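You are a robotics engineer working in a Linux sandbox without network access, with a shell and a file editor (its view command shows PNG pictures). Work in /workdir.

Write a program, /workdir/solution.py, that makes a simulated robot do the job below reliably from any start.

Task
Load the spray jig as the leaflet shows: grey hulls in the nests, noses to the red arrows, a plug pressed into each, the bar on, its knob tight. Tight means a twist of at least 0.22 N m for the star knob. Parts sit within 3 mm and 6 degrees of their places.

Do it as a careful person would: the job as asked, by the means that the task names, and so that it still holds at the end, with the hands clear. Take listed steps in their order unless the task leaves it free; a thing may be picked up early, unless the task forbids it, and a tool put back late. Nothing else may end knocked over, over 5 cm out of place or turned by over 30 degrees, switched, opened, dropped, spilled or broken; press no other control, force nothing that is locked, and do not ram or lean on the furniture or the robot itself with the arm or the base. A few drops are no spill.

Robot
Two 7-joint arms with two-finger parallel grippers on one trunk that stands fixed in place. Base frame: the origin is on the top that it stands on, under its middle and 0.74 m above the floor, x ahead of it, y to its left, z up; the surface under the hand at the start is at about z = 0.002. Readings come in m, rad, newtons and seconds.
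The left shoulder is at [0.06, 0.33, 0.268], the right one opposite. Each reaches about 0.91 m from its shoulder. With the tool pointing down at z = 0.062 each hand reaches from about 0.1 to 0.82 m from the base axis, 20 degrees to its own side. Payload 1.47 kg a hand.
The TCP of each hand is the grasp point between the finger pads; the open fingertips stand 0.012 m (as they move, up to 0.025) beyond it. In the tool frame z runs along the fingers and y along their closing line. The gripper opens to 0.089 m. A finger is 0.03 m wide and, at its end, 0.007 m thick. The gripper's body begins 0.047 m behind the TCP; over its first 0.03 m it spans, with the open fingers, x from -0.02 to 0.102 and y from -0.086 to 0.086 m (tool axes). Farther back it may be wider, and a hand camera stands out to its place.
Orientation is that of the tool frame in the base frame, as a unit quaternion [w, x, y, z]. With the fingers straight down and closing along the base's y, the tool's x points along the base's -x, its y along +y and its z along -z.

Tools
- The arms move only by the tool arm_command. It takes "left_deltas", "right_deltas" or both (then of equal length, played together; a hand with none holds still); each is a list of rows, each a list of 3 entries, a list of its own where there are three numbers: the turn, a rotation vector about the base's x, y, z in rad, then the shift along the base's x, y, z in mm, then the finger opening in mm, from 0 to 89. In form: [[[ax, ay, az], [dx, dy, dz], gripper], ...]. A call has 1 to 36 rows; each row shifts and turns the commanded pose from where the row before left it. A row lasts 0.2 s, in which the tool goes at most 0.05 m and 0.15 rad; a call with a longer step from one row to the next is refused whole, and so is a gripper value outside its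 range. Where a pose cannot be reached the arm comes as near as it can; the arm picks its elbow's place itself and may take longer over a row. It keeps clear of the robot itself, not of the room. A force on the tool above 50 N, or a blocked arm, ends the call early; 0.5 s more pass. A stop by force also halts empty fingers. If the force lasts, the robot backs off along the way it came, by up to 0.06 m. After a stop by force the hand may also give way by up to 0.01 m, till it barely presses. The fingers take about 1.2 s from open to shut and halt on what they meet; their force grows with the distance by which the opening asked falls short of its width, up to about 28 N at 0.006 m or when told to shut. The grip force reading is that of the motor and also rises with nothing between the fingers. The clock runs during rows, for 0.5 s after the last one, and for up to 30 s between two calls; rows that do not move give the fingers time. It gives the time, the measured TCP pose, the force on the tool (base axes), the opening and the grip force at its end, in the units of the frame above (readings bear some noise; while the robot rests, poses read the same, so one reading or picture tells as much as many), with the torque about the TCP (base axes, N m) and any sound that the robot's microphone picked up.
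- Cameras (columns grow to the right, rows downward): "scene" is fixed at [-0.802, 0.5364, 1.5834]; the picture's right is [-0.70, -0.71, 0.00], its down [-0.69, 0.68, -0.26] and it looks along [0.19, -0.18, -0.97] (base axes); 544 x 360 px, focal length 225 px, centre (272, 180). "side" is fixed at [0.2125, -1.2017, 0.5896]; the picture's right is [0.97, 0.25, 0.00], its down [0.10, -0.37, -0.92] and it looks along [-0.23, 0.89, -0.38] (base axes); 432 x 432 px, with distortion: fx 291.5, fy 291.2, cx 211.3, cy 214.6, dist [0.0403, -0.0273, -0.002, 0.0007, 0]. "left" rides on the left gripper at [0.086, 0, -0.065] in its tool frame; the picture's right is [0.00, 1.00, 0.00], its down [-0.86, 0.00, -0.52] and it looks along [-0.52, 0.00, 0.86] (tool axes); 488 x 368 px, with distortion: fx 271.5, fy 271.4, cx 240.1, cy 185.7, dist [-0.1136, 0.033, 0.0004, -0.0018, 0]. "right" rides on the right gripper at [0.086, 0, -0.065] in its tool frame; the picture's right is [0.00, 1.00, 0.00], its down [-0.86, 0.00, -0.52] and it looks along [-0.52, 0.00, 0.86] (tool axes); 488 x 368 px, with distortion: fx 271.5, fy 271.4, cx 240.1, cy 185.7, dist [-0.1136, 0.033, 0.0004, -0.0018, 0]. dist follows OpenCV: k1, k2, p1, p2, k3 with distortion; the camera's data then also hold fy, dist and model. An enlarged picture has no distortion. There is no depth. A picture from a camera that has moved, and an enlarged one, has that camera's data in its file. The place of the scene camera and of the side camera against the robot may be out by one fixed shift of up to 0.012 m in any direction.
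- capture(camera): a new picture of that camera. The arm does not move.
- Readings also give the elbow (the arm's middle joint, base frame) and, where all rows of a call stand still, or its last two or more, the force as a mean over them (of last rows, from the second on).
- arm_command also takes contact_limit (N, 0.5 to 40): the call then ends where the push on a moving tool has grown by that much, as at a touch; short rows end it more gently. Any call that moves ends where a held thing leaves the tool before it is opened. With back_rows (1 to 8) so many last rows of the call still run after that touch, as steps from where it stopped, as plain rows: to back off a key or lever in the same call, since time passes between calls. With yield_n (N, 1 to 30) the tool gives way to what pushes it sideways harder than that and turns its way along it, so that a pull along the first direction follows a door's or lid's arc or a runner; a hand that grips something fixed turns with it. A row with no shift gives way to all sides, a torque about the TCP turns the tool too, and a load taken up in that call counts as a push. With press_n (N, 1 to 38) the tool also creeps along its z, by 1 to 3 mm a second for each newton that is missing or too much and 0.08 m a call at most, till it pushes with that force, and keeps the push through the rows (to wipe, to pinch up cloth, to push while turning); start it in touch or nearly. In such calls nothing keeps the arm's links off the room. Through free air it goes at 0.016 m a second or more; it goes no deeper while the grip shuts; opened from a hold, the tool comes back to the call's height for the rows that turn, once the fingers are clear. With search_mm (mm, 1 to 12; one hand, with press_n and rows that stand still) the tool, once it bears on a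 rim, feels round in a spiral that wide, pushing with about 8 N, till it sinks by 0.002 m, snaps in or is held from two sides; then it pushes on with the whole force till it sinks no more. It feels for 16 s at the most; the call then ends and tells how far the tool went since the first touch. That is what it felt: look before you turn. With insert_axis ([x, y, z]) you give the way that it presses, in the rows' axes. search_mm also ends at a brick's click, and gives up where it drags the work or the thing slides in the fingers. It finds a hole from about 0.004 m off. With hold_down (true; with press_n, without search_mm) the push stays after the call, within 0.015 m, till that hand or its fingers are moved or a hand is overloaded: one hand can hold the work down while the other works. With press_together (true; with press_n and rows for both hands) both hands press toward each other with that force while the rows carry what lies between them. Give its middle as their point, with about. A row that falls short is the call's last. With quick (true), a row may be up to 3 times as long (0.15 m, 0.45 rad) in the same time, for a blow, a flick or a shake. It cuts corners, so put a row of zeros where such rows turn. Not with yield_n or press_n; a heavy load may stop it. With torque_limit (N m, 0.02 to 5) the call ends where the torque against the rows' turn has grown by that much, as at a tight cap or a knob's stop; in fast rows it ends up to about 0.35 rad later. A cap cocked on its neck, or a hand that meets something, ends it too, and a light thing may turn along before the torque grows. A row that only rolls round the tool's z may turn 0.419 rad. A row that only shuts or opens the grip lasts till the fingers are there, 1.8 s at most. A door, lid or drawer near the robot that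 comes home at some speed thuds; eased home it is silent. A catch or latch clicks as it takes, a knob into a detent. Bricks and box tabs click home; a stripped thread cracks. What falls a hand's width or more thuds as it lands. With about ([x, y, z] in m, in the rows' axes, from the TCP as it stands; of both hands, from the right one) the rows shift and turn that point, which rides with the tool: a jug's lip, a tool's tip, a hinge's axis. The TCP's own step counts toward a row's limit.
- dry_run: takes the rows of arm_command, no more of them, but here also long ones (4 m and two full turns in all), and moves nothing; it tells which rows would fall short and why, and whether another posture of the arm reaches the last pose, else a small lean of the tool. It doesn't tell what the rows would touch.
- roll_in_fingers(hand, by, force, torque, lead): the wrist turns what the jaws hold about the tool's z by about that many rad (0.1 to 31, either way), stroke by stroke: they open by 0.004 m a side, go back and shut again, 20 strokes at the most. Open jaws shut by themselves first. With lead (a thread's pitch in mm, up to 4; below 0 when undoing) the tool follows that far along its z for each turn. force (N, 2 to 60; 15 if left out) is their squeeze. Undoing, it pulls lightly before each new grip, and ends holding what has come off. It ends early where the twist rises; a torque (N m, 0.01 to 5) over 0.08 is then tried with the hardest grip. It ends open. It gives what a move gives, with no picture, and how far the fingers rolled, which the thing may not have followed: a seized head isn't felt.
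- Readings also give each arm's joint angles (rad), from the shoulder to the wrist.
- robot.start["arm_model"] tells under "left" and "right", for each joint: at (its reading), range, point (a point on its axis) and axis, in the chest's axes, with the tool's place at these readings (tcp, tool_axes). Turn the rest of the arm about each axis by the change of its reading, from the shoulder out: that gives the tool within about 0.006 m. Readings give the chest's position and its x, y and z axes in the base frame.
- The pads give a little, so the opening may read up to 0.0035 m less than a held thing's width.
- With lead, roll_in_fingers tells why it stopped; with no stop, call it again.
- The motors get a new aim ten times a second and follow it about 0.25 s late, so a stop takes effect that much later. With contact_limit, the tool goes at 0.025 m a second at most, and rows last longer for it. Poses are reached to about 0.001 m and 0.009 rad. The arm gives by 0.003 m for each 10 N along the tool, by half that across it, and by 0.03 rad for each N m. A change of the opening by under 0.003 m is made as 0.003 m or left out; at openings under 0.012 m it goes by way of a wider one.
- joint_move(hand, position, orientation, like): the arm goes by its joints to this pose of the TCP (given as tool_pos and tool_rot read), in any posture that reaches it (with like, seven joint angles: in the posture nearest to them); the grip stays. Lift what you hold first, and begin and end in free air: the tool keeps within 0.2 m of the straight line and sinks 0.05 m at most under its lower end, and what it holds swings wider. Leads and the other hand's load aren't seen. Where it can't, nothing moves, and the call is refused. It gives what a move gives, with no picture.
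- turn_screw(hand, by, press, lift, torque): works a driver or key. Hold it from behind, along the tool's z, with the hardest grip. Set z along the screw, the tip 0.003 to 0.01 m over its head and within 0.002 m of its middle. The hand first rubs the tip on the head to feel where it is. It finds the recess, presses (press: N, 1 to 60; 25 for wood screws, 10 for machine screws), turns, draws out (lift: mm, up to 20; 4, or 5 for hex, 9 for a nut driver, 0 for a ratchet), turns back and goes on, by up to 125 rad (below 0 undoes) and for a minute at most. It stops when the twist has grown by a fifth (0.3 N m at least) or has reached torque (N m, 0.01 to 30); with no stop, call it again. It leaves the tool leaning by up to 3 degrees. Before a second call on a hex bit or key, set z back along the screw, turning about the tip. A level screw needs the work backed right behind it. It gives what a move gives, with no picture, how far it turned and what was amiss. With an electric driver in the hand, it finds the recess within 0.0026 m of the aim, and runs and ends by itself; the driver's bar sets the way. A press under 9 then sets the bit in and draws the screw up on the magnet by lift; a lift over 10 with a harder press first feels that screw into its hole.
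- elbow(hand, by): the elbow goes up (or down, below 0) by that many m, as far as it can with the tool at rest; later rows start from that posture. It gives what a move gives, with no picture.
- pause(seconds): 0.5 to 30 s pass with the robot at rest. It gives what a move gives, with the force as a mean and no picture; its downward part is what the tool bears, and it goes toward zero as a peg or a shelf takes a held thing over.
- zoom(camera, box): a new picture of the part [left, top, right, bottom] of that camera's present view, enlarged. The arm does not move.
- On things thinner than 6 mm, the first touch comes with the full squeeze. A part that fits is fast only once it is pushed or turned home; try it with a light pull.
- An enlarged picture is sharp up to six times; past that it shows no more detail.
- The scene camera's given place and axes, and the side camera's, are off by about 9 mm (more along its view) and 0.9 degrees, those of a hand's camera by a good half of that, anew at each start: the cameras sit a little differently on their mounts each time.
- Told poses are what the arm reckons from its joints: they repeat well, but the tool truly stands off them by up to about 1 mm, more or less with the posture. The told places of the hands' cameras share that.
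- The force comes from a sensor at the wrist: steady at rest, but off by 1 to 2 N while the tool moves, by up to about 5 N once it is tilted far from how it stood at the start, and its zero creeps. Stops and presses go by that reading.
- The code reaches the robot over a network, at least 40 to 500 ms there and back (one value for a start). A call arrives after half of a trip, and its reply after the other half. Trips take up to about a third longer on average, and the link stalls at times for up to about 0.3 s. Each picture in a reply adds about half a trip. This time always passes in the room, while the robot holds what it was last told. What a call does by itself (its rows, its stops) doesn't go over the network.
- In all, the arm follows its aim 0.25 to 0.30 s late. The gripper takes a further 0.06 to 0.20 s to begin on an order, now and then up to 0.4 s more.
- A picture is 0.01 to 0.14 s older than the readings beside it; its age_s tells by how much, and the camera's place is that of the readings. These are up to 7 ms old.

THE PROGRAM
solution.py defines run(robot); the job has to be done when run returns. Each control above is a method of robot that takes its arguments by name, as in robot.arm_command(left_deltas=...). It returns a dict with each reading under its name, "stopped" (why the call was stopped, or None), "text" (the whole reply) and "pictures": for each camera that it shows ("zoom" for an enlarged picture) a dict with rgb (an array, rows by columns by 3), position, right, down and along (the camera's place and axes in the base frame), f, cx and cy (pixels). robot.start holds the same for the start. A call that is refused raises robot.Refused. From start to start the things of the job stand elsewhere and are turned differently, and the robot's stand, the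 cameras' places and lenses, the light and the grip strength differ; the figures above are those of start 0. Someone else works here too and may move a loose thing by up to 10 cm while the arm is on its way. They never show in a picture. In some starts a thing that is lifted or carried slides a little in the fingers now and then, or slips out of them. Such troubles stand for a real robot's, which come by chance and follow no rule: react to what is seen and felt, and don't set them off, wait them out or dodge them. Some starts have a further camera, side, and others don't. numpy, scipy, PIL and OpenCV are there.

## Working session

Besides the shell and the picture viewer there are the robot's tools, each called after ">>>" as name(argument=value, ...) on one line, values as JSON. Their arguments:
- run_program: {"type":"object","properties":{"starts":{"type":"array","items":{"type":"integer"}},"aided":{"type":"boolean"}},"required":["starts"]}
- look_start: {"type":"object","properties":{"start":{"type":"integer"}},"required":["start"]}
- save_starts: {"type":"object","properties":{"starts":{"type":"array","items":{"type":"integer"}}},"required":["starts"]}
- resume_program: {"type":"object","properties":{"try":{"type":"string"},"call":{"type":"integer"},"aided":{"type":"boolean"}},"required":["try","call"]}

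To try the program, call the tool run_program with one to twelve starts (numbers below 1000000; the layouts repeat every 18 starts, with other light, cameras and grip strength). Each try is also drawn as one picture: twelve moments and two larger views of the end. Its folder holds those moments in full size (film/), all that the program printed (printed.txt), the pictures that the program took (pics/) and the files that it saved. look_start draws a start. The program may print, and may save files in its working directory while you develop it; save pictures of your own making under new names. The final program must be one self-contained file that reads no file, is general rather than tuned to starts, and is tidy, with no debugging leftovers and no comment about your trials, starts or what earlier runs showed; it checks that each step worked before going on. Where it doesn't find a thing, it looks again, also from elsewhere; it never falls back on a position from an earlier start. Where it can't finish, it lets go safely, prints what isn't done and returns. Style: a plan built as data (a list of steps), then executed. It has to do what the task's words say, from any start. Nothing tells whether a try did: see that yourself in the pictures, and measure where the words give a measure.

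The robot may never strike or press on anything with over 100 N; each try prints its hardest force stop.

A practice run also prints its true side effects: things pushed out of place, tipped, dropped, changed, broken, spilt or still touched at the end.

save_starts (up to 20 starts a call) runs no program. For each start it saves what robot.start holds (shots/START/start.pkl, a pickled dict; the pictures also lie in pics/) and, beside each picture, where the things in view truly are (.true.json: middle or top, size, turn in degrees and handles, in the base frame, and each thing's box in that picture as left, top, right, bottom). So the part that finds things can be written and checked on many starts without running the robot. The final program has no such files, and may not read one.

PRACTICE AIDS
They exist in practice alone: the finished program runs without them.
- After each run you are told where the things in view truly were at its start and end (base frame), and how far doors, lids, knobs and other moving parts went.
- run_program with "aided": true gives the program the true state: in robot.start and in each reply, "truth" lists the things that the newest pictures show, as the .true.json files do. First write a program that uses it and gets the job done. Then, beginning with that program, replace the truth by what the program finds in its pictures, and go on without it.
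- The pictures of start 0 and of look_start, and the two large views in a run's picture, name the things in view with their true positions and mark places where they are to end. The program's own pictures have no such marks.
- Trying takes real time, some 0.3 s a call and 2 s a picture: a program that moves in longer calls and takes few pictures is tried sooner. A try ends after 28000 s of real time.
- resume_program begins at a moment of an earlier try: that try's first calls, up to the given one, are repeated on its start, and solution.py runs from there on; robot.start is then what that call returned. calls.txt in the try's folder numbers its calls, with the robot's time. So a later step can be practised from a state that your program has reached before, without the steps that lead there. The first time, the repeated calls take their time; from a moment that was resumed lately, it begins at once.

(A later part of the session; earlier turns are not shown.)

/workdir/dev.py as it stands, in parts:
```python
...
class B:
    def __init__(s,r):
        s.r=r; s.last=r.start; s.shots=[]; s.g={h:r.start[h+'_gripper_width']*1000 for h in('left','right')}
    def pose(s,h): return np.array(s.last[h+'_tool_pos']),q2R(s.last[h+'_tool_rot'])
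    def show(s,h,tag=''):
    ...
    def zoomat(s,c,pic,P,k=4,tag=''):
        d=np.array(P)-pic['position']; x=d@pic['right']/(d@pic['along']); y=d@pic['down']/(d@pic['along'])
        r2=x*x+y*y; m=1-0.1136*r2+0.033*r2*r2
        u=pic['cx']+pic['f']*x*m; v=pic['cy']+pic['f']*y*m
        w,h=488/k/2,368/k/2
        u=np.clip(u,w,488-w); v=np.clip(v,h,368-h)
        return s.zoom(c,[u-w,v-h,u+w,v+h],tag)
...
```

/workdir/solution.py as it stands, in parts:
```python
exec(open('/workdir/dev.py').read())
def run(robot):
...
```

```bash
mkdir -p /workdir/src; cd /workdir/src; cat > a_geometry.py <<'E'
"""Load the spray jig: four hulls, a plug in each, the clamp bar, the star knob.

Everything is found with the hand cameras. Each camera's mount is first calibrated on the
jig's red arrows; parts are then located by fitting models of their edges to the pictures.
Lengths are in m and angles in rad; a pose is a 4 x 4 matrix in the base frame.
"""
from collections import namedtuple
from dataclasses import dataclass, field
from itertools import combinations

import cv2
import numpy as np
from scipy.ndimage import gaussian_filter1d
from scipy.optimize import least_squares
from scipy.spatial.transform import Rotation

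MM = 0.001
DEG = np.pi / 180
UP = np.array([0.0, 0.0, 1.0])


class Trouble(Exception):
    """A move or a check did not work out; the step may be tried again."""


# ---------------------------------------------------------------- geometry

def turn(x=0.0, y=0.0, z=0.0):
    """The rotation matrix of a rotation vector."""
    return Rotation.from_rotvec([x, y, z]).as_matrix()


def frame(position=(0, 0, 0), axes=np.eye(3)):
    pose = np.eye(4)
    pose[:3, :3], pose[:3, 3] = axes, position
    return pose


def carry(pose, points):
    """Points given in a pose's own frame, in the frame that the pose is given in."""
    return np.asarray(points, float) @ pose[:3, :3].T + pose[:3, 3]


def unit(vectors):
    return vectors / np.maximum(np.linalg.norm(vectors, axis=-1, keepdims=True), 1e-12)


def wrap(angle):
    return (angle + np.pi) % (2 * np.pi) - np.pi


def heading(vector):
    return np.arctan2(vector[1], vector[0])


def toward(angle):
    return np.array([np.cos(angle), np.sin(angle), 0.0])


def tilt(pose):
    """How far a pose's z leans from straight up."""
    return np.arccos(np.clip(pose[2, 2], -1, 1))


def apart(a, b):
    """The level distance between two points."""
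    return np.hypot(a[0] - b[0], a[1] - b[1])


def ring(radius, z, count=48, lobe=0.0):
    """Points round the z axis; `lobe` is the depth of six lobes."""
    angle = np.arange(count) * 2 * np.pi / count
    radius = radius + lobe * np.cos(6 * angle)
    return np.c_[radius * np.cos(angle), radius * np.sin(angle), np.full(count, z)]


def box(xs, ys, zs):
    return np.array([(x, y, z) for x in xs for y in ys for z in zs], float)


E
cat > b_view.py <<'E'
# ---------------------------------------------------------------- pictures

CAMERA_AT = np.array([0.086, 0.0, -0.065])      # in the tool frame
CAMERA_SLANT = 31.1 * DEG                       # between its view and the fingers
PAD_HALF = 16 * MM                              # half the width of a finger
CHANNELS = {"light": (0.3, 0.5, 0.2), "dark": (0, -1, 0),
            "red": (1, -0.5, -0.5), "blue": (-0.5, -0.5, 1)}


def fingertip(opening):
    """How far the fingertips stand beyond the TCP; they swing on 55 mm links."""
    return np.sqrt(0.055 ** 2 - (opening / 2 - 0.009) ** 2) - 0.030


def finger_blocks(opening):
    """The corners of the fingers and their links, as convex blocks in the tool frame."""
    tip, half = fingertip(opening), opening / 2
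    for side in (-1, 1):
        pad = box((-PAD_HALF, PAD_HALF), (half, half + 0.007), (tip - 0.042, tip))
        back = box((-0.009, 0.009), (half + 0.007, half + 0.013), (tip - 0.042, tip - 0.008))
        joint = box((-PAD_HALF, PAD_HALF), (half, half + 0.016), (tip - 0.052, tip - 0.042))
        knuckle = box((-0.008, 0.008), (half / 2 + 0.04, half / 2 + 0.063), (-0.06, -0.048))
        for block in (np.r_[pad, back], np.r_[joint, knuckle]):
            yield block * (1, side, 1)


class View:
    """A picture of a hand camera. `mount` corrects the camera's told axes and place."""

    def __init__(self, picture, tool, opening, mount):
        self.rgb = np.asarray(picture["rgb"], np.float32)
        self.focal = np.array([picture["f"], picture.get("fy", picture["f"])])
        self.middle = np.array([picture["cx"], picture["cy"]]) - 0.5
        self.lens = np.array(picture.get("dist", np.zeros(5)), float)
        axes = np.column_stack([picture["right"], picture["down"], picture["along"]])
        self.told = frame(picture["position"], Rotation.from_matrix(axes).as_matrix())
        self.tool, self.opening = tool, opening
        self.channels = {name: self.rgb @ np.float32(mix) for name, mix in CHANNELS.items()}
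        self.remount(mount)

    def remount(self, mount):
        self.pose = self.told @ frame(mount[3:], turn(*mount[:3]))
        self.eye = self.pose[:3, 3]
        self._free = None

    def project(self, points):
        local = (points - self.eye) @ self.pose[:3, :3]
        depth = np.maximum(local[..., 2], 1e-3)
        x, y = np.clip(local[..., 0] / depth, -3, 3), np.clip(local[..., 1] / depth, -3, 3)
        k1, k2, p1, p2, k3 = self.lens
        r2 = x * x + y * y
        radial = 1 + r2 * (k1 + r2 * (k2 + r2 * k3))
        bent = np.stack([x * radial + 2 * p1 * x * y + p2 * (r2 + 2 * x * x),
                         y * radial + 2 * p2 * x * y + p1 * (r2 + 2 * y * y)], axis=-1)
        return bent * self.focal + self.middle

    def cast(self, pixels, z):
        """Where the pixels' rays meet the level z."""
        flat = (np.asarray(pixels, float).reshape(-1, 1, 2) - self.middle) / self.focal
        flat = cv2.undistortPointsIter(flat, np.eye(3), self.lens, None, None, (3, 20, 1e-9))
        rays = np.c_[flat[:, 0], np.ones(len(flat))] @ self.pose[:3, :3].T
        return self.eye + rays * (z - self.eye[2]) / np.minimum(rays[:, 2:], -1e-3)

    def sample(self, image, points):
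        """An image of this view's size, read at a grid of points in space."""
        pixels = self.project(points).astype(np.float32)
        return cv2.remap(image, pixels[..., 0], pixels[..., 1], cv2.INTER_LINEAR)

    @property
    def free(self):
        """1 where the picture shows the room, 0 at its border and on the hand's fingers."""
        if self._free is None:
            self._free = np.zeros(self.rgb.shape[:2], np.float32)
            self._free[2:-2, 2:-2] = 1
            for block in finger_blocks(self.opening):
                corners = self.project(carry(self.tool, block)).round().astype(np.int32)
                cv2.fillConvexPoly(self._free, cv2.convexHull(corners), 0)
        return self._free

    def shows(self, points):
        return self.sample(self.free, np.reshape(points, (1, -1, 3)))[0] > 0.99

    def plan(self, z, cell=1 * MM, span=0.36):
        """The picture as seen from above on the level z: (points, colours, where known)."""
        middle = self.cast([np.array(self.rgb.shape[1::-1]) / 2], z)[0]
        steps = np.arange(-span, span, cell)
        points = np.stack(np.meshgrid(middle[0] + steps, middle[1] + steps, [z]), axis=-1)[:, :, 0]
        return points, self.sample(self.rgb, points), self.sample(self.free, points) > 0.99


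def is_red(rgb):
    return rgb[..., 0] > 1.35 * np.maximum(rgb[..., 1], rgb[..., 2]) + 6


def is_blue(rgb):
    return (rgb[..., 2] > 1.5 * rgb[..., 0] + 10) & (rgb[..., 2] > 1.2 * rgb[..., 1] + 4)


def is_green(rgb):
    return (rgb[..., 1] > 1.15 * rgb[..., 0] + 2) & (rgb[..., 1] > 1.04 * rgb[..., 2])


def disc(size):
    return cv2.getStructuringElement(cv2.MORPH_ELLIPSE, (size, size))


def patches(mask, least, most):
    """The connected patches of a mask with an area in that range, each as its indices."""
    count, labels, stats, _ = cv2.connectedComponentsWithStats(mask.astype(np.uint8))
    for label in range(1, count):
        left, top, width, height, area = stats[label]
        if least <= area <= most:
            rows, columns = np.nonzero(labels[top:top + height, left:left + width] == label)
            yield rows + top, columns + left


E
cat > c_fit.py <<'E'
# ---------------------------------------------------------------- fitting shapes to pictures

# Edge points, each with the direction along the edge and the one across it. A "line" is thin
# and dark, a "hole" is dark on its inner side, an "outline" is a solid's edge against the room.
Edges = namedtuple("Edges", "kind points along across")


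def lines(segments, z):
    points, along = [], []
    for start, end in np.array(segments, float) * MM:
        count = max(2, round(np.linalg.norm(end - start) / (2 * MM)))
        points += [(*point, z) for point in np.linspace(start, end, count)]
        along += [(*unit(end - start), 0)] * count
    return Edges("line", np.array(points), np.array(along), np.cross(along, UP))


def holes(radius, z, xs=(0,)):
    outward = np.tile(ring(1, 0, round(radius * 6000)), (len(xs), 1))
    middles = np.repeat([(x, 0, z) for x in xs], len(outward) // len(xs), axis=0)
    return Edges("hole", middles + radius * outward, np.cross(UP, outward), outward)


def outlines(solids, view):
    """The edges that convex solids, given as point clouds, show against their background."""
    pixels = [view.project(solid).astype(np.float32) for solid in solids]
    corners = [cv2.convexHull(shown, returnPoints=False)[:, 0] for shown in pixels]
    for index, solid in enumerate(solids):
        loop = solid[np.r_[corners[index], corners[index][0]]]
        way = np.r_[0, np.cumsum(np.linalg.norm(np.diff(loop, axis=0), axis=1))]
        stations = np.arange(0.5 * MM, way[-1], max(1.2 * MM, way[-1] / 250))
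        side = np.searchsorted(way, stations) - 1
        along = unit(loop[side + 1] - loop[side])
        points = loop[side] + along * (stations - way[side])[:, None]
        keep = np.ones(len(points), bool)
        for other in set(range(len(solids))) - {index}:
            polygon = pixels[other][corners[other]]
            keep &= [cv2.pointPolygonTest(polygon, tuple(pixel), True) < -1
                     for pixel in view.project(points)]
        if keep.any():
            across = np.cross(along, points - view.eye)
            yield Edges("outline", points[keep], along[keep], across[keep])


def edges_in_view(shape, pose, view):
    """The edges of a shape at that pose which face the camera."""
    if shape.colour:
        yield from outlines([carry(pose, solid) for solid in shape.solids], view)
    if (view.eye - pose[:3, 3]) @ pose[:3, 2] > 0:
        for kind, points, along, across in shape.marks:
            points, axes = carry(pose, points), pose[:3, :3].T
            along, across = along @ axes, across @ axes
            near = np.sum(across * unit(view.eye - points), axis=1) > -0.25
            keep = near if kind == "hole" else slice(None)
            yield Edges(kind, points[keep], along[keep], across[keep])


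def measure(shape, edges, view, reach):
    """Search across each edge point for the edge itself: (points, normals, offsets, found)."""
    rays = edges.points - view.eye
    normals = unit(np.cross(edges.along, rays))
    normals *= np.sign(np.sum(normals * edges.across, axis=1))[:, None]
    blur = max(np.median(np.linalg.norm(rays, axis=1)) / view.focal[0], 0.25 * MM)
    step = blur / 2
    count = int(reach / step) + 1
    offsets = np.arange(-count - 6, count + 7) * step
    grid = edges.points[:, None] + offsets[:, None] * normals[:, None]
    image = view.channels[shape.colour if edges.kind == "outline" else "light"]
    profile = np.mean([view.sample(image, grid + shift * edges.along[:, None])
                       for shift in (-0.6 * MM, 0, 0.6 * MM)], axis=0)
    if edges.kind == "line":
        response, least = 4 * gaussian_filter1d(profile, 2, order=2), 0.4
    else:
        sign = 1 if edges.kind == "hole" else -1
        response, least = 2 * sign * gaussian_filter1d(profile, 2, order=1), 1.5
    free = view.sample(view.free, grid) > 0.99
    response = np.where(free[:, :-6] & free[:, 6:], response[:, 3:-3], 0)[:, 2:-2]
    offsets = offsets[5:-5]
    best = 1 + np.argmax((response * np.exp(-0.3 * (offsets / reach) ** 2))[:, 1:-1], axis=1)
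    before, peak, after = (response[np.arange(len(best)), best + k] for k in (-1, 0, 1))
    fine = np.clip((before - after) / np.minimum(2 * (before - 2 * peak + after), -1e-6), -1, 1)
    shown = free[:, count + 3] & free[:, count + 9]
    found = (peak > least) & (peak >= 0.9 * np.maximum(before, after))
    return edges.points[shown], normals[shown], (offsets[best] + fine * step)[shown], found[shown]


def measure_all(shape, pose, views, reach):
    parts = [measure(shape, edges, view, reach) for view in views
             for edges in edges_in_view(shape, pose, view) if len(edges.points)]
    empty = np.zeros((0, 3)), np.zeros((0, 3)), np.zeros(0), np.zeros(0, bool)
    return [np.concatenate(column) for column in zip(empty, *parts)]


def agreement(shape, pose, view):
    """The share of a shape's visible edges that the picture shows where the pose has them."""
    _, _, offsets, found = measure_all(shape, pose, [view], 2 * MM)
    slack = 0.35 * MM + 0.4 * np.linalg.norm(pose[:3, 3] - view.eye) / view.focal[0]
    return np.sum(found & (abs(offsets) < slack)) / max(len(found), 35)


def fit(shape, pose, views, slack, axes=np.eye(3), reach=4 * MM):
    """Refine a pose. `slack` is how far it may be off along and about each of `axes`."""
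    slack, total = np.array(slack), np.zeros(6)
    for reach in (reach, reach, 3 * MM, 2 * MM, 1.5 * MM, 1.5 * MM):
        points, normals, offsets, found = measure_all(shape, pose, views, reach)
        points, normals, offsets = points[found], normals[found], offsets[found]
        pivot = carry(pose, shape.middle)
        slope = np.c_[normals @ axes, np.cross(points - pivot, normals) @ axes] * slack
        change = np.zeros(6)
        for scale in (reach, reach / 2, reach / 4, reach / 4):
            weight = 1 / (1 + ((offsets - slope @ change) / scale) ** 2) ** 2 / (1 * MM) ** 2
            change = np.linalg.solve(slope.T * weight @ slope + np.eye(6),
                                     slope.T * weight @ offsets - total)
        total += change
        shift, spin = (change * slack).reshape(2, 3) @ axes.T
        pose = frame(pivot + shift, turn(*spin)) @ frame(-pivot) @ pose
    return pose


E
cat > d_shapes.py <<'E'
@dataclass(eq=False)
class Shape:
    """A part as the cameras see it. Its origin is on its underside, on its hole or axis."""
    name: str
    solids: list
    colour: str = None
    marks: list = field(default_factory=list)

    @property
    def middle(self):
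        return np.array([0, 0, np.vstack(self.solids)[:, 2].max() / 2])

DECK = 21.5 * MM
HULL = Shape("hull", [box((-0.055, 0.045), (-0.0247, 0.0247), (0, DECK))], None,
    [holes(10.7 * MM, DECK),
     lines([((-50, y), (22, y)) for y in (-17.7, 17.7)] + [((-38.2, -15), (-38.2, 15))]
           + [((x, 19 * s), (x, 23 * s)) for x in (-43.3, -31.2, -16.3, -3.3, 10.7) for s in (-1, 1)], DECK)])
PLUG = Shape("plug", [np.r_[ring(0.012, 0.018), ring(0.013, 0.017), ring(0.013, 0.0063)],
                      np.r_[ring(0.0104, 0.006), ring(0.0102, 0.004), ring(0.0085, 0)]], "red")
BAR = Shape("bar", [box((-0.18, 0.18), (-0.01, 0.01), (0, 0.012))], "blue", [holes(4.9 * MM, 0.012, (-0.1685, 0, 0.1685))])
KNOB = Shape("knob", [np.r_[ring(0.0162, 0.021, lobe=0.0011), ring(0.0174, 0.019, lobe=0.0012), ring(0.0174, 0.008, lobe=0.0012)],
                      np.r_[ring(0.0092, 0.008), ring(0.0092, 0)]], "dark")
E
cd ..; cat > vt.py <<'E'
import pickle,glob
for f in sorted(glob.glob('/workdir/src/[a-e]_*.py')): exec(compile(open(f).read(),f,'exec'))
np.set_printoptions(precision=4,suppress=True,linewidth=170)
def mkview(p,d):
    r=p['read'];h=p['cam'];q=r[h+'_tool_rot']
    return View(p,frame(r[h+'_tool_pos'],Rotation.from_quat([*q[1:],q[0]]).as_matrix()),r[h+'_gripper_width'],d)
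def draw(view,items=(),sc=2,crop=None,text=''):
    im=cv2.resize(view.rgb,None,fx=sc,fy=sc,interpolation=cv2.INTER_CUBIC).clip(0,255).astype(np.uint8)
    cs,_=cv2.findContours(cv2.resize(view.free,None,fx=sc,fy=sc).astype(np.uint8),cv2.RETR_LIST,cv2.CHAIN_APPROX_SIMPLE); cv2.drawContours(im,cs,-1,(0,160,160),1)
    for shape,pose in items:
        P,N,o,f=measure_all(shape,pose,[view],2*MM)
        for uv,oo,ff in zip(view.project(P),o,f):
            c=(0,255,0) if ff and abs(oo)<0.6*MM else (255,0,255)
            cv2.circle(im,tuple(((uv+.5)*sc-.5).round().astype(int)),1,c,-1)
    if crop is not None:
        c=(view.project(np.array(crop[0]))*sc).astype(int); w=crop[1]
        im=cv2.getRectSubPix(im,(w,w),(float(c[0]),float(c[1])))
    cv2.putText(im,text,(3,14),0,0.45,(255,255,0),1)
    return im
def sheet(ims,cols,out='a.png'):
    h=max(i.shape[0] for i in ims);w=max(i.shape[1] for i in ims)
    ims=[np.pad(i,((0,h-i.shape[0]),(0,w-i.shape[1]),(0,0))) for i in ims]
    while len(ims)%cols: ims.append(ims[0]*0)
    cv2.imwrite('/workdir/'+out,np.vstack([np.hstack(ims[i:i+cols]) for i in range(0,len(ims),cols)])[:,:,::-1])
def show(pose): 
    return f"{(pose[:3,3]*1000).round(1)} yaw {np.degrees(heading(pose[:3,0])):.1f} up {np.degrees(pose[:2,2]).round(1)}"
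E
cat > t_f.py <<'E'
exec(open('vt.py').read())
import time
d=np.load('d0.npy')[:6]
S=pickle.load(open('runs/006_start0/shots.pkl','rb')); ims=[]
def T(i,shape,p,yaw,inhand):
    v=mkview(S[i],d); t=time.time()
    if inhand: p=v.tool[:3,3]+p
    p0=frame(p,turn(z=yaw*DEG))
    if inhand: pose=fit(shape,p0,[v],(5*MM,1*MM,5*MM,0.005,0.15,0.02*(shape is not PLUG)),v.tool[:3,:3])
    else: pose=fit(shape,p0,[v],(5*MM,5*MM,2*MM,0,0,0.1*(shape is not PLUG)))
    print(i,shape.name,show(pose),'d',((pose-p0)[:3,3]*1000).round(1),round(agreement(shape,pose,v),2),round(time.time()-t,2))
    ims.append(draw(v,[(shape,pose)],2,(carry(pose,shape.middle),400),str(i)))
T(0,HULL,[-0.025,-0.0026,-0.029],186,1);T(1,HULL,[-0.025,0,-0.029],180,1);T(5,HULL,[-0.025,0,-0.029],180,1)
T(3,HULL,[0.315,-0.061,0.010],180,0);T(7,HULL,[0.315,0.012,0.010],180,0)
T(8,PLUG,[0,0,-0.0343],0,1);T(9,PLUG,[0,0,-0.0343],0,1);T(11,PLUG,[0.315,-0.061,0.0242],0,0)
T(12,BAR,[0.438,0.065,0.002],-96,0);T(14,BAR,[0,0,-0.027],-90,1);T(16,BAR,[0.315,0.058,0.043],-90,0)
T(17,KNOB,[0.158,-0.115,0],157+30,0);T(18,KNOB,[0,0,-0.0335],157+30,1);T(21,KNOB,[0,0,-0.0335],180+30,1)
sheet(ims,4)
E
python3 t_f.py
```

```text
0 hull [ 465.7 -319.7   77.2] yaw -173.8 up [-0.4 -0.1] d [ 2.8 -1.   0.8] 0.98 0.03
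1 hull [317.4 -63.   22.6] yaw 179.9 up [-0.3 -0. ] d [ 2.6 -0.9  1. ] 0.97 0.02
5 hull [315.   10.8  22.7] yaw -179.8 up [ 0.3 -0. ] d [ 0.2 -0.8  1.6] 0.96 0.02
3 hull [317.3 -62.3  11.1] yaw 180.0 up [0. 0.] d [ 2.3 -1.3  1.1] 1.0 0.02
7 hull [315.7  11.9  12. ] yaw 180.0 up [0. 0.] d [ 0.7 -0.1  2. ] 0.91 0.02
8 plug [ 346.2 -335.7   74.2] yaw 0.0 up [ 0.5 -0. ] d [-2.5 -1.  -1.9] 0.88 0.02
9 plug [313.8 -63.5  34.5] yaw -0.0 up [1.3 0. ] d [-1.4 -1.  -1.2] 0.89 0.01
11 plug [316.  -61.3  22.8] yaw 0.0 up [0. 0.] d [ 1.  -0.3 -1.4] 1.0 0.02
12 bar [439.1  63.3   2.6] yaw -95.5 up [0. 0.] d [ 1.1 -1.7  0.6] 0.99 0.02
14 bar [315.5  56.   65.4] yaw -90.0 up [ 0.  -0.2] d [ 0.8 -2.5 -1.5] 1.0 0.03
16 bar [316.2  57.4  42.1] yaw -89.9 up [0. 0.] d [ 1.2 -0.6 -0.9] 0.88 0.03
17 knob [ 158.1 -115.6   -1.1] yaw -173.4 up [0. 0.] d [ 0.1 -0.6 -1.1] 0.97 0.02
18 knob [ 157.  -115.2   88.8] yaw -172.9 up [-0.2  0.1] d [-1.3 -0.3 -0.9] 1.0 0.02
21 knob [313.2  57.1  71.1] yaw -150.0 up [0.1 0. ] d [-1.4 -0.8 -0.7] 0.98 0.02
```

View /workdir/a.png

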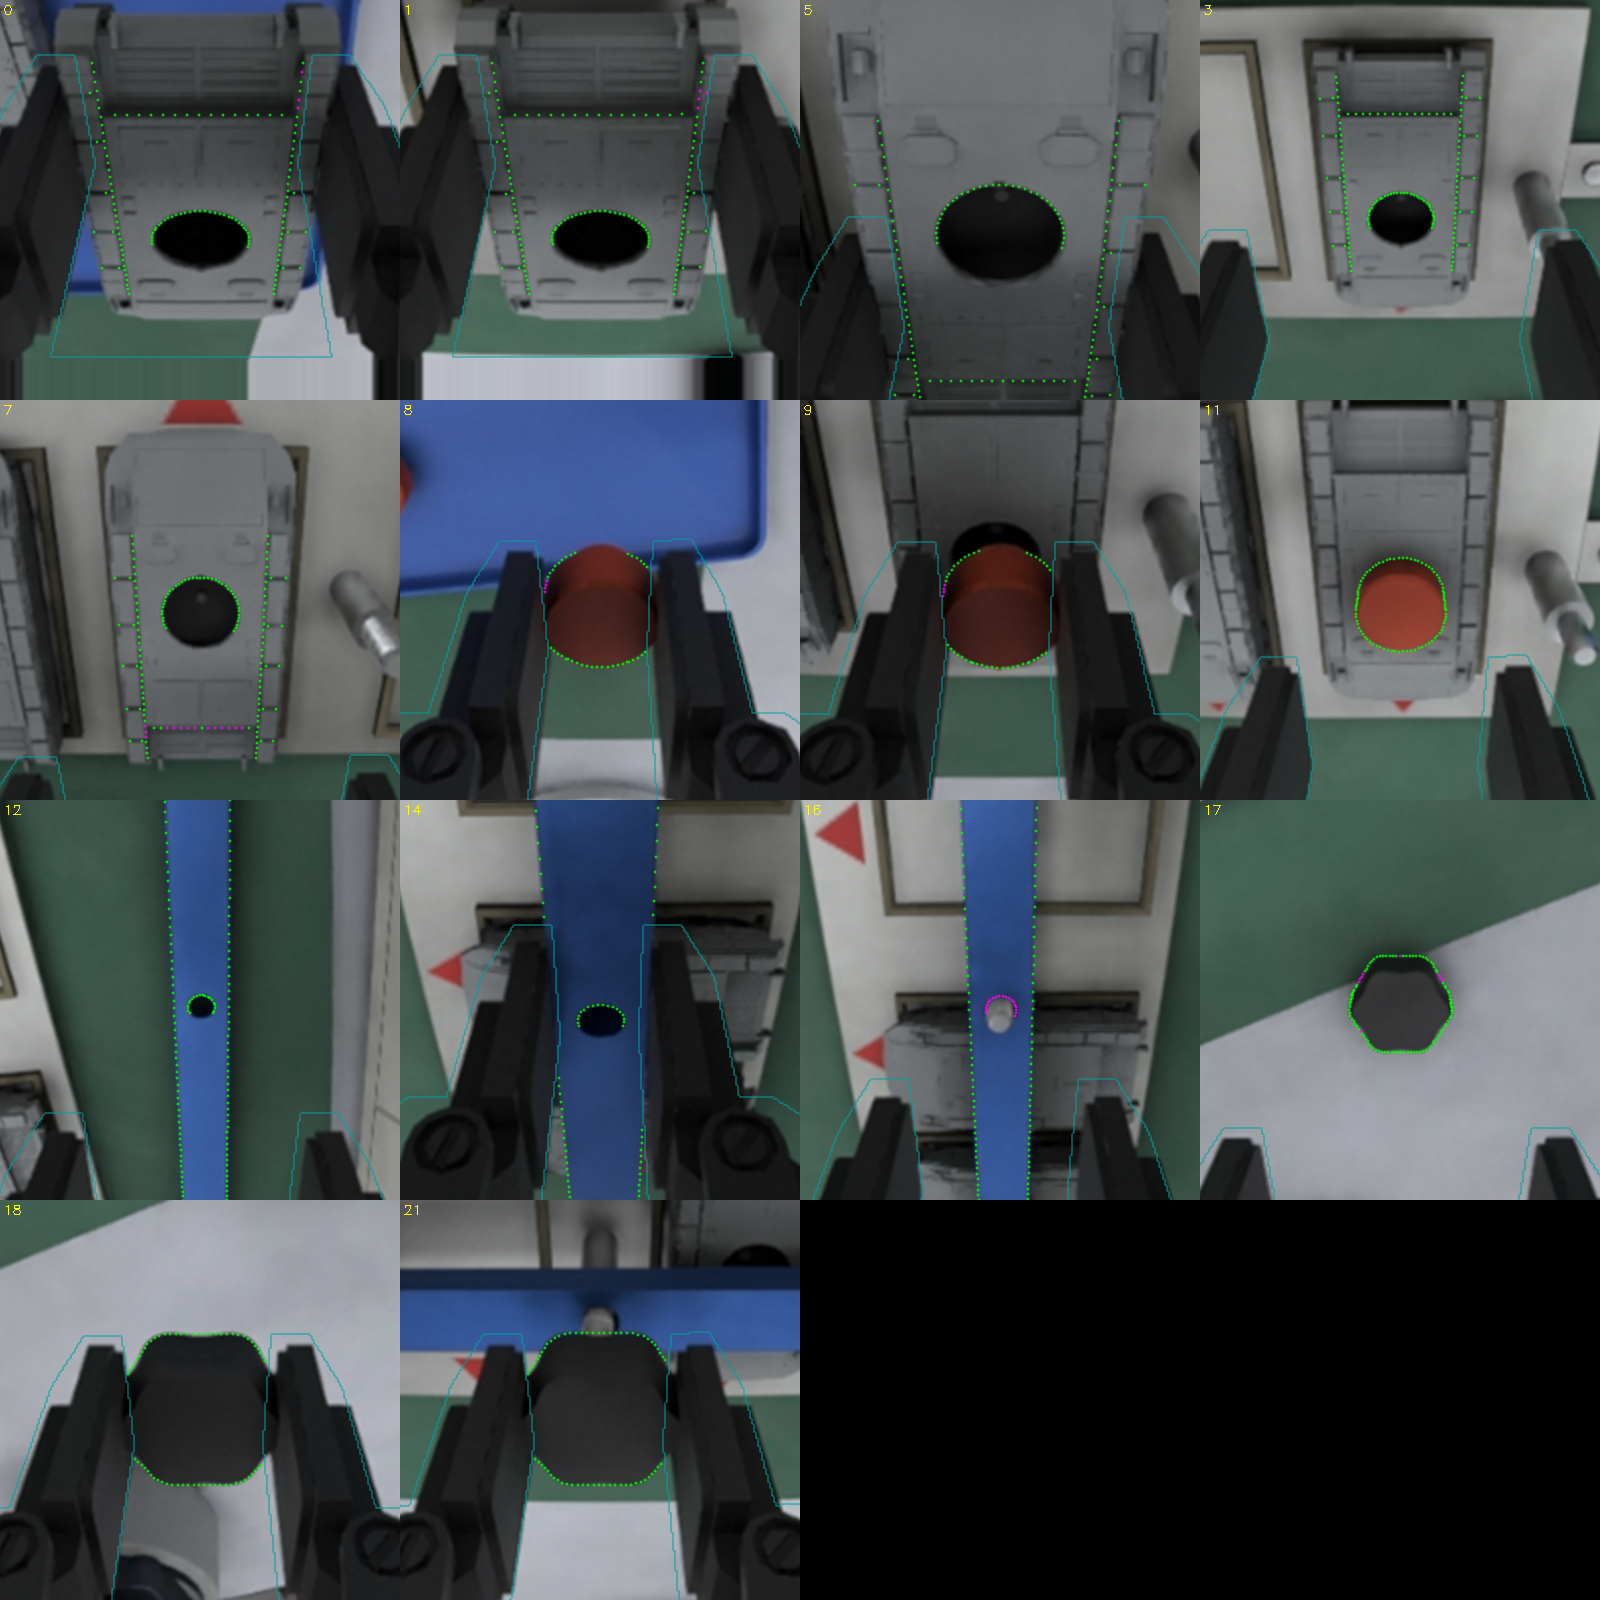

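```bash
cd /workdir && ls && cat src/a_geometry.py src/b_view.py
```

```text
a.png
b.png
d0.npy
dev.py
geo.py
m1.png
m2.png
mont.py
pics
pm.py
runs
shots
solution.py
src
start0
t_ba.py
t_f.py
t_j.py
t_list.py
t_mont.py
t_or.py
vt.py
"""Load the spray jig: four hulls, a plug in each, the clamp bar, the star knob.

Everything is found with the hand cameras. Each camera's mount is first calibrated on the
jig's red arrows; parts are then located by fitting models of their edges to the pictures.
Lengths are in m and angles in rad; a pose is a 4 x 4 matrix in the base frame.
"""
from collections import namedtuple
from dataclasses import dataclass, field
from itertools import combinations

import cv2
import numpy as np
from scipy.ndimage import gaussian_filter1d
from scipy.optimize import least_squares
from scipy.spatial.transform import Rotation

MM = 0.001
DEG = np.pi / 180
UP = np.array([0.0, 0.0, 1.0])


class Trouble(Exception):
    """A move or a check did not work out; the step may be tried again."""


# ---------------------------------------------------------------- geometry

def turn(x=0.0, y=0.0, z=0.0):
    """The rotation matrix of a rotation vector."""
    return Rotation.from_rotvec([x, y, z]).as_matrix()


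def frame(position=(0, 0, 0), axes=np.eye(3)):
    pose = np.eye(4)
    pose[:3, :3], pose[:3, 3] = axes, position
    return pose


def carry(pose, points):
    """Points given in a pose's own frame, in the frame that the pose is given in."""
    return np.asarray(points, float) @ pose[:3, :3].T + pose[:3, 3]


def unit(vectors):
    return vectors / np.maximum(np.linalg.norm(vectors, axis=-1, keepdims=True), 1e-12)


def wrap(angle):
    return (angle + np.pi) % (2 * np.pi) - np.pi


def heading(vector):
    return np.arctan2(vector[1], vector[0])


def toward(angle):
    return np.array([np.cos(angle), np.sin(angle), 0.0])


def tilt(pose):
    """How far a pose's z leans from straight up."""
    return np.arccos(np.clip(pose[2, 2], -1, 1))


def apart(a, b):
    """The level distance between two points."""
    return np.hypot(a[0] - b[0], a[1] - b[1])


def ring(radius, z, count=48, lobe=0.0):
    """Points round the z axis; `lobe` is the depth of six lobes."""
    angle = np.arange(count) * 2 * np.pi / count
    radius = radius + lobe * np.cos(6 * angle)
    return np.c_[radius * np.cos(angle), radius * np.sin(angle), np.full(count, z)]


def box(xs, ys, zs):
    return np.array([(x, y, z) for x in xs for y in ys for z in zs], float)


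# ---------------------------------------------------------------- pictures

CAMERA_AT = np.array([0.086, 0.0, -0.065])      # in the tool frame
CAMERA_SLANT = 31.1 * DEG                       # between its view and the fingers
PAD_HALF = 16 * MM                              # half the width of a finger
CHANNELS = {"light": (0.3, 0.5, 0.2), "dark": (0, -1, 0),
            "red": (1, -0.5, -0.5), "blue": (-0.5, -0.5, 1)}


def fingertip(opening):
    """How far the fingertips stand beyond the TCP; they swing on 55 mm links."""
    return np.sqrt(0.055 ** 2 - (opening / 2 - 0.009) ** 2) - 0.030


def finger_blocks(opening):
    """The corners of the fingers and their links, as convex blocks in the tool frame."""
    tip, half = fingertip(opening), opening / 2
    for side in (-1, 1):
        pad = box((-PAD_HALF, PAD_HALF), (half, half + 0.007), (tip - 0.042, tip))
        back = box((-0.009, 0.009), (half + 0.007, half + 0.013), (tip - 0.042, tip - 0.008))
        joint = box((-PAD_HALF, PAD_HALF), (half, half + 0.016), (tip - 0.052, tip - 0.042))
        knuckle = box((-0.008, 0.008), (half / 2 + 0.04, half / 2 + 0.063), (-0.06, -0.048))
        for block in (np.r_[pad, back], np.r_[joint, knuckle]):
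            yield block * (1, side, 1)


class View:
    """A picture of a hand camera. `mount` corrects the camera's told axes and place."""

    def __init__(self, picture, tool, opening, mount):
        self.rgb = np.asarray(picture["rgb"], np.float32)
        self.focal = np.array([picture["f"], picture.get("fy", picture["f"])])
        self.middle = np.array([picture["cx"], picture["cy"]]) - 0.5
        self.lens = np.array(picture.get("dist", np.zeros(5)), float)
        axes = np.column_stack([picture["right"], picture["down"], picture["along"]])
        self.told = frame(picture["position"], Rotation.from_matrix(axes).as_matrix())
        self.tool, self.opening = tool, opening
        self.channels = {name: self.rgb @ np.float32(mix) for name, mix in CHANNELS.items()}
        self.remount(mount)

    def remount(self, mount):
        self.pose = self.told @ frame(mount[3:], turn(*mount[:3]))
        self.eye = self.pose[:3, 3]
        self._free = None

    def project(self, points):
        local = (points - self.eye) @ self.pose[:3, :3]
        depth = np.maximum(local[..., 2], 1e-3)
        x, y = np.clip(local[..., 0] / depth, -3, 3), np.clip(local[..., 1] / depth, -3, 3)
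        k1, k2, p1, p2, k3 = self.lens
        r2 = x * x + y * y
        radial = 1 + r2 * (k1 + r2 * (k2 + r2 * k3))
        bent = np.stack([x * radial + 2 * p1 * x * y + p2 * (r2 + 2 * x * x),
                         y * radial + 2 * p2 * x * y + p1 * (r2 + 2 * y * y)], axis=-1)
        return bent * self.focal + self.middle

    def cast(self, pixels, z):
        """Where the pixels' rays meet the level z."""
        flat = (np.asarray(pixels, float).reshape(-1, 1, 2) - self.middle) / self.focal
        flat = cv2.undistortPointsIter(flat, np.eye(3), self.lens, None, None, (3, 20, 1e-9))
        rays = np.c_[flat[:, 0], np.ones(len(flat))] @ self.pose[:3, :3].T
        return self.eye + rays * (z - self.eye[2]) / np.minimum(rays[:, 2:], -1e-3)

    def sample(self, image, points):
        """An image of this view's size, read at a grid of points in space."""
        pixels = self.project(points).astype(np.float32)
        return cv2.remap(image, pixels[..., 0], pixels[..., 1], cv2.INTER_LINEAR)

    @property
    def free(self):
        """1 where the picture shows the room, 0 at its border and on the hand's fingers."""
        if self._free is None:
            self._free = np.zeros(self.rgb.shape[:2], np.float32)
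            self._free[2:-2, 2:-2] = 1
            for block in finger_blocks(self.opening):
                corners = self.project(carry(self.tool, block)).round().astype(np.int32)
                cv2.fillConvexPoly(self._free, cv2.convexHull(corners), 0)
        return self._free

    def shows(self, points):
        return self.sample(self.free, np.reshape(points, (1, -1, 3)))[0] > 0.99

    def plan(self, z, cell=1 * MM, span=0.36):
        """The picture as seen from above on the level z: (points, colours, where known)."""
        middle = self.cast([np.array(self.rgb.shape[1::-1]) / 2], z)[0]
        steps = np.arange(-span, span, cell)
        points = np.stack(np.meshgrid(middle[0] + steps, middle[1] + steps, [z]), axis=-1)[:, :, 0]
        return points, self.sample(self.rgb, points), self.sample(self.free, points) > 0.99


def is_red(rgb):
    return rgb[..., 0] > 1.35 * np.maximum(rgb[..., 1], rgb[..., 2]) + 6


def is_blue(rgb):
    return (rgb[..., 2] > 1.5 * rgb[..., 0] + 10) & (rgb[..., 2] > 1.2 * rgb[..., 1] + 4)


def is_green(rgb):
    return (rgb[..., 1] > 1.15 * rgb[..., 0] + 2) & (rgb[..., 1] > 1.04 * rgb[..., 2])


def disc(size):
    return cv2.getStructuringElement(cv2.MORPH_ELLIPSE, (size, size))


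def patches(mask, least, most):
    """The connected patches of a mask with an area in that range, each as its indices."""
    count, labels, stats, _ = cv2.connectedComponentsWithStats(mask.astype(np.uint8))
    for label in range(1, count):
        left, top, width, height, area = stats[label]
        if least <= area <= most:
            rows, columns = np.nonzero(labels[top:top + height, left:left + width] == label)
            yield rows + top, columns + left
```

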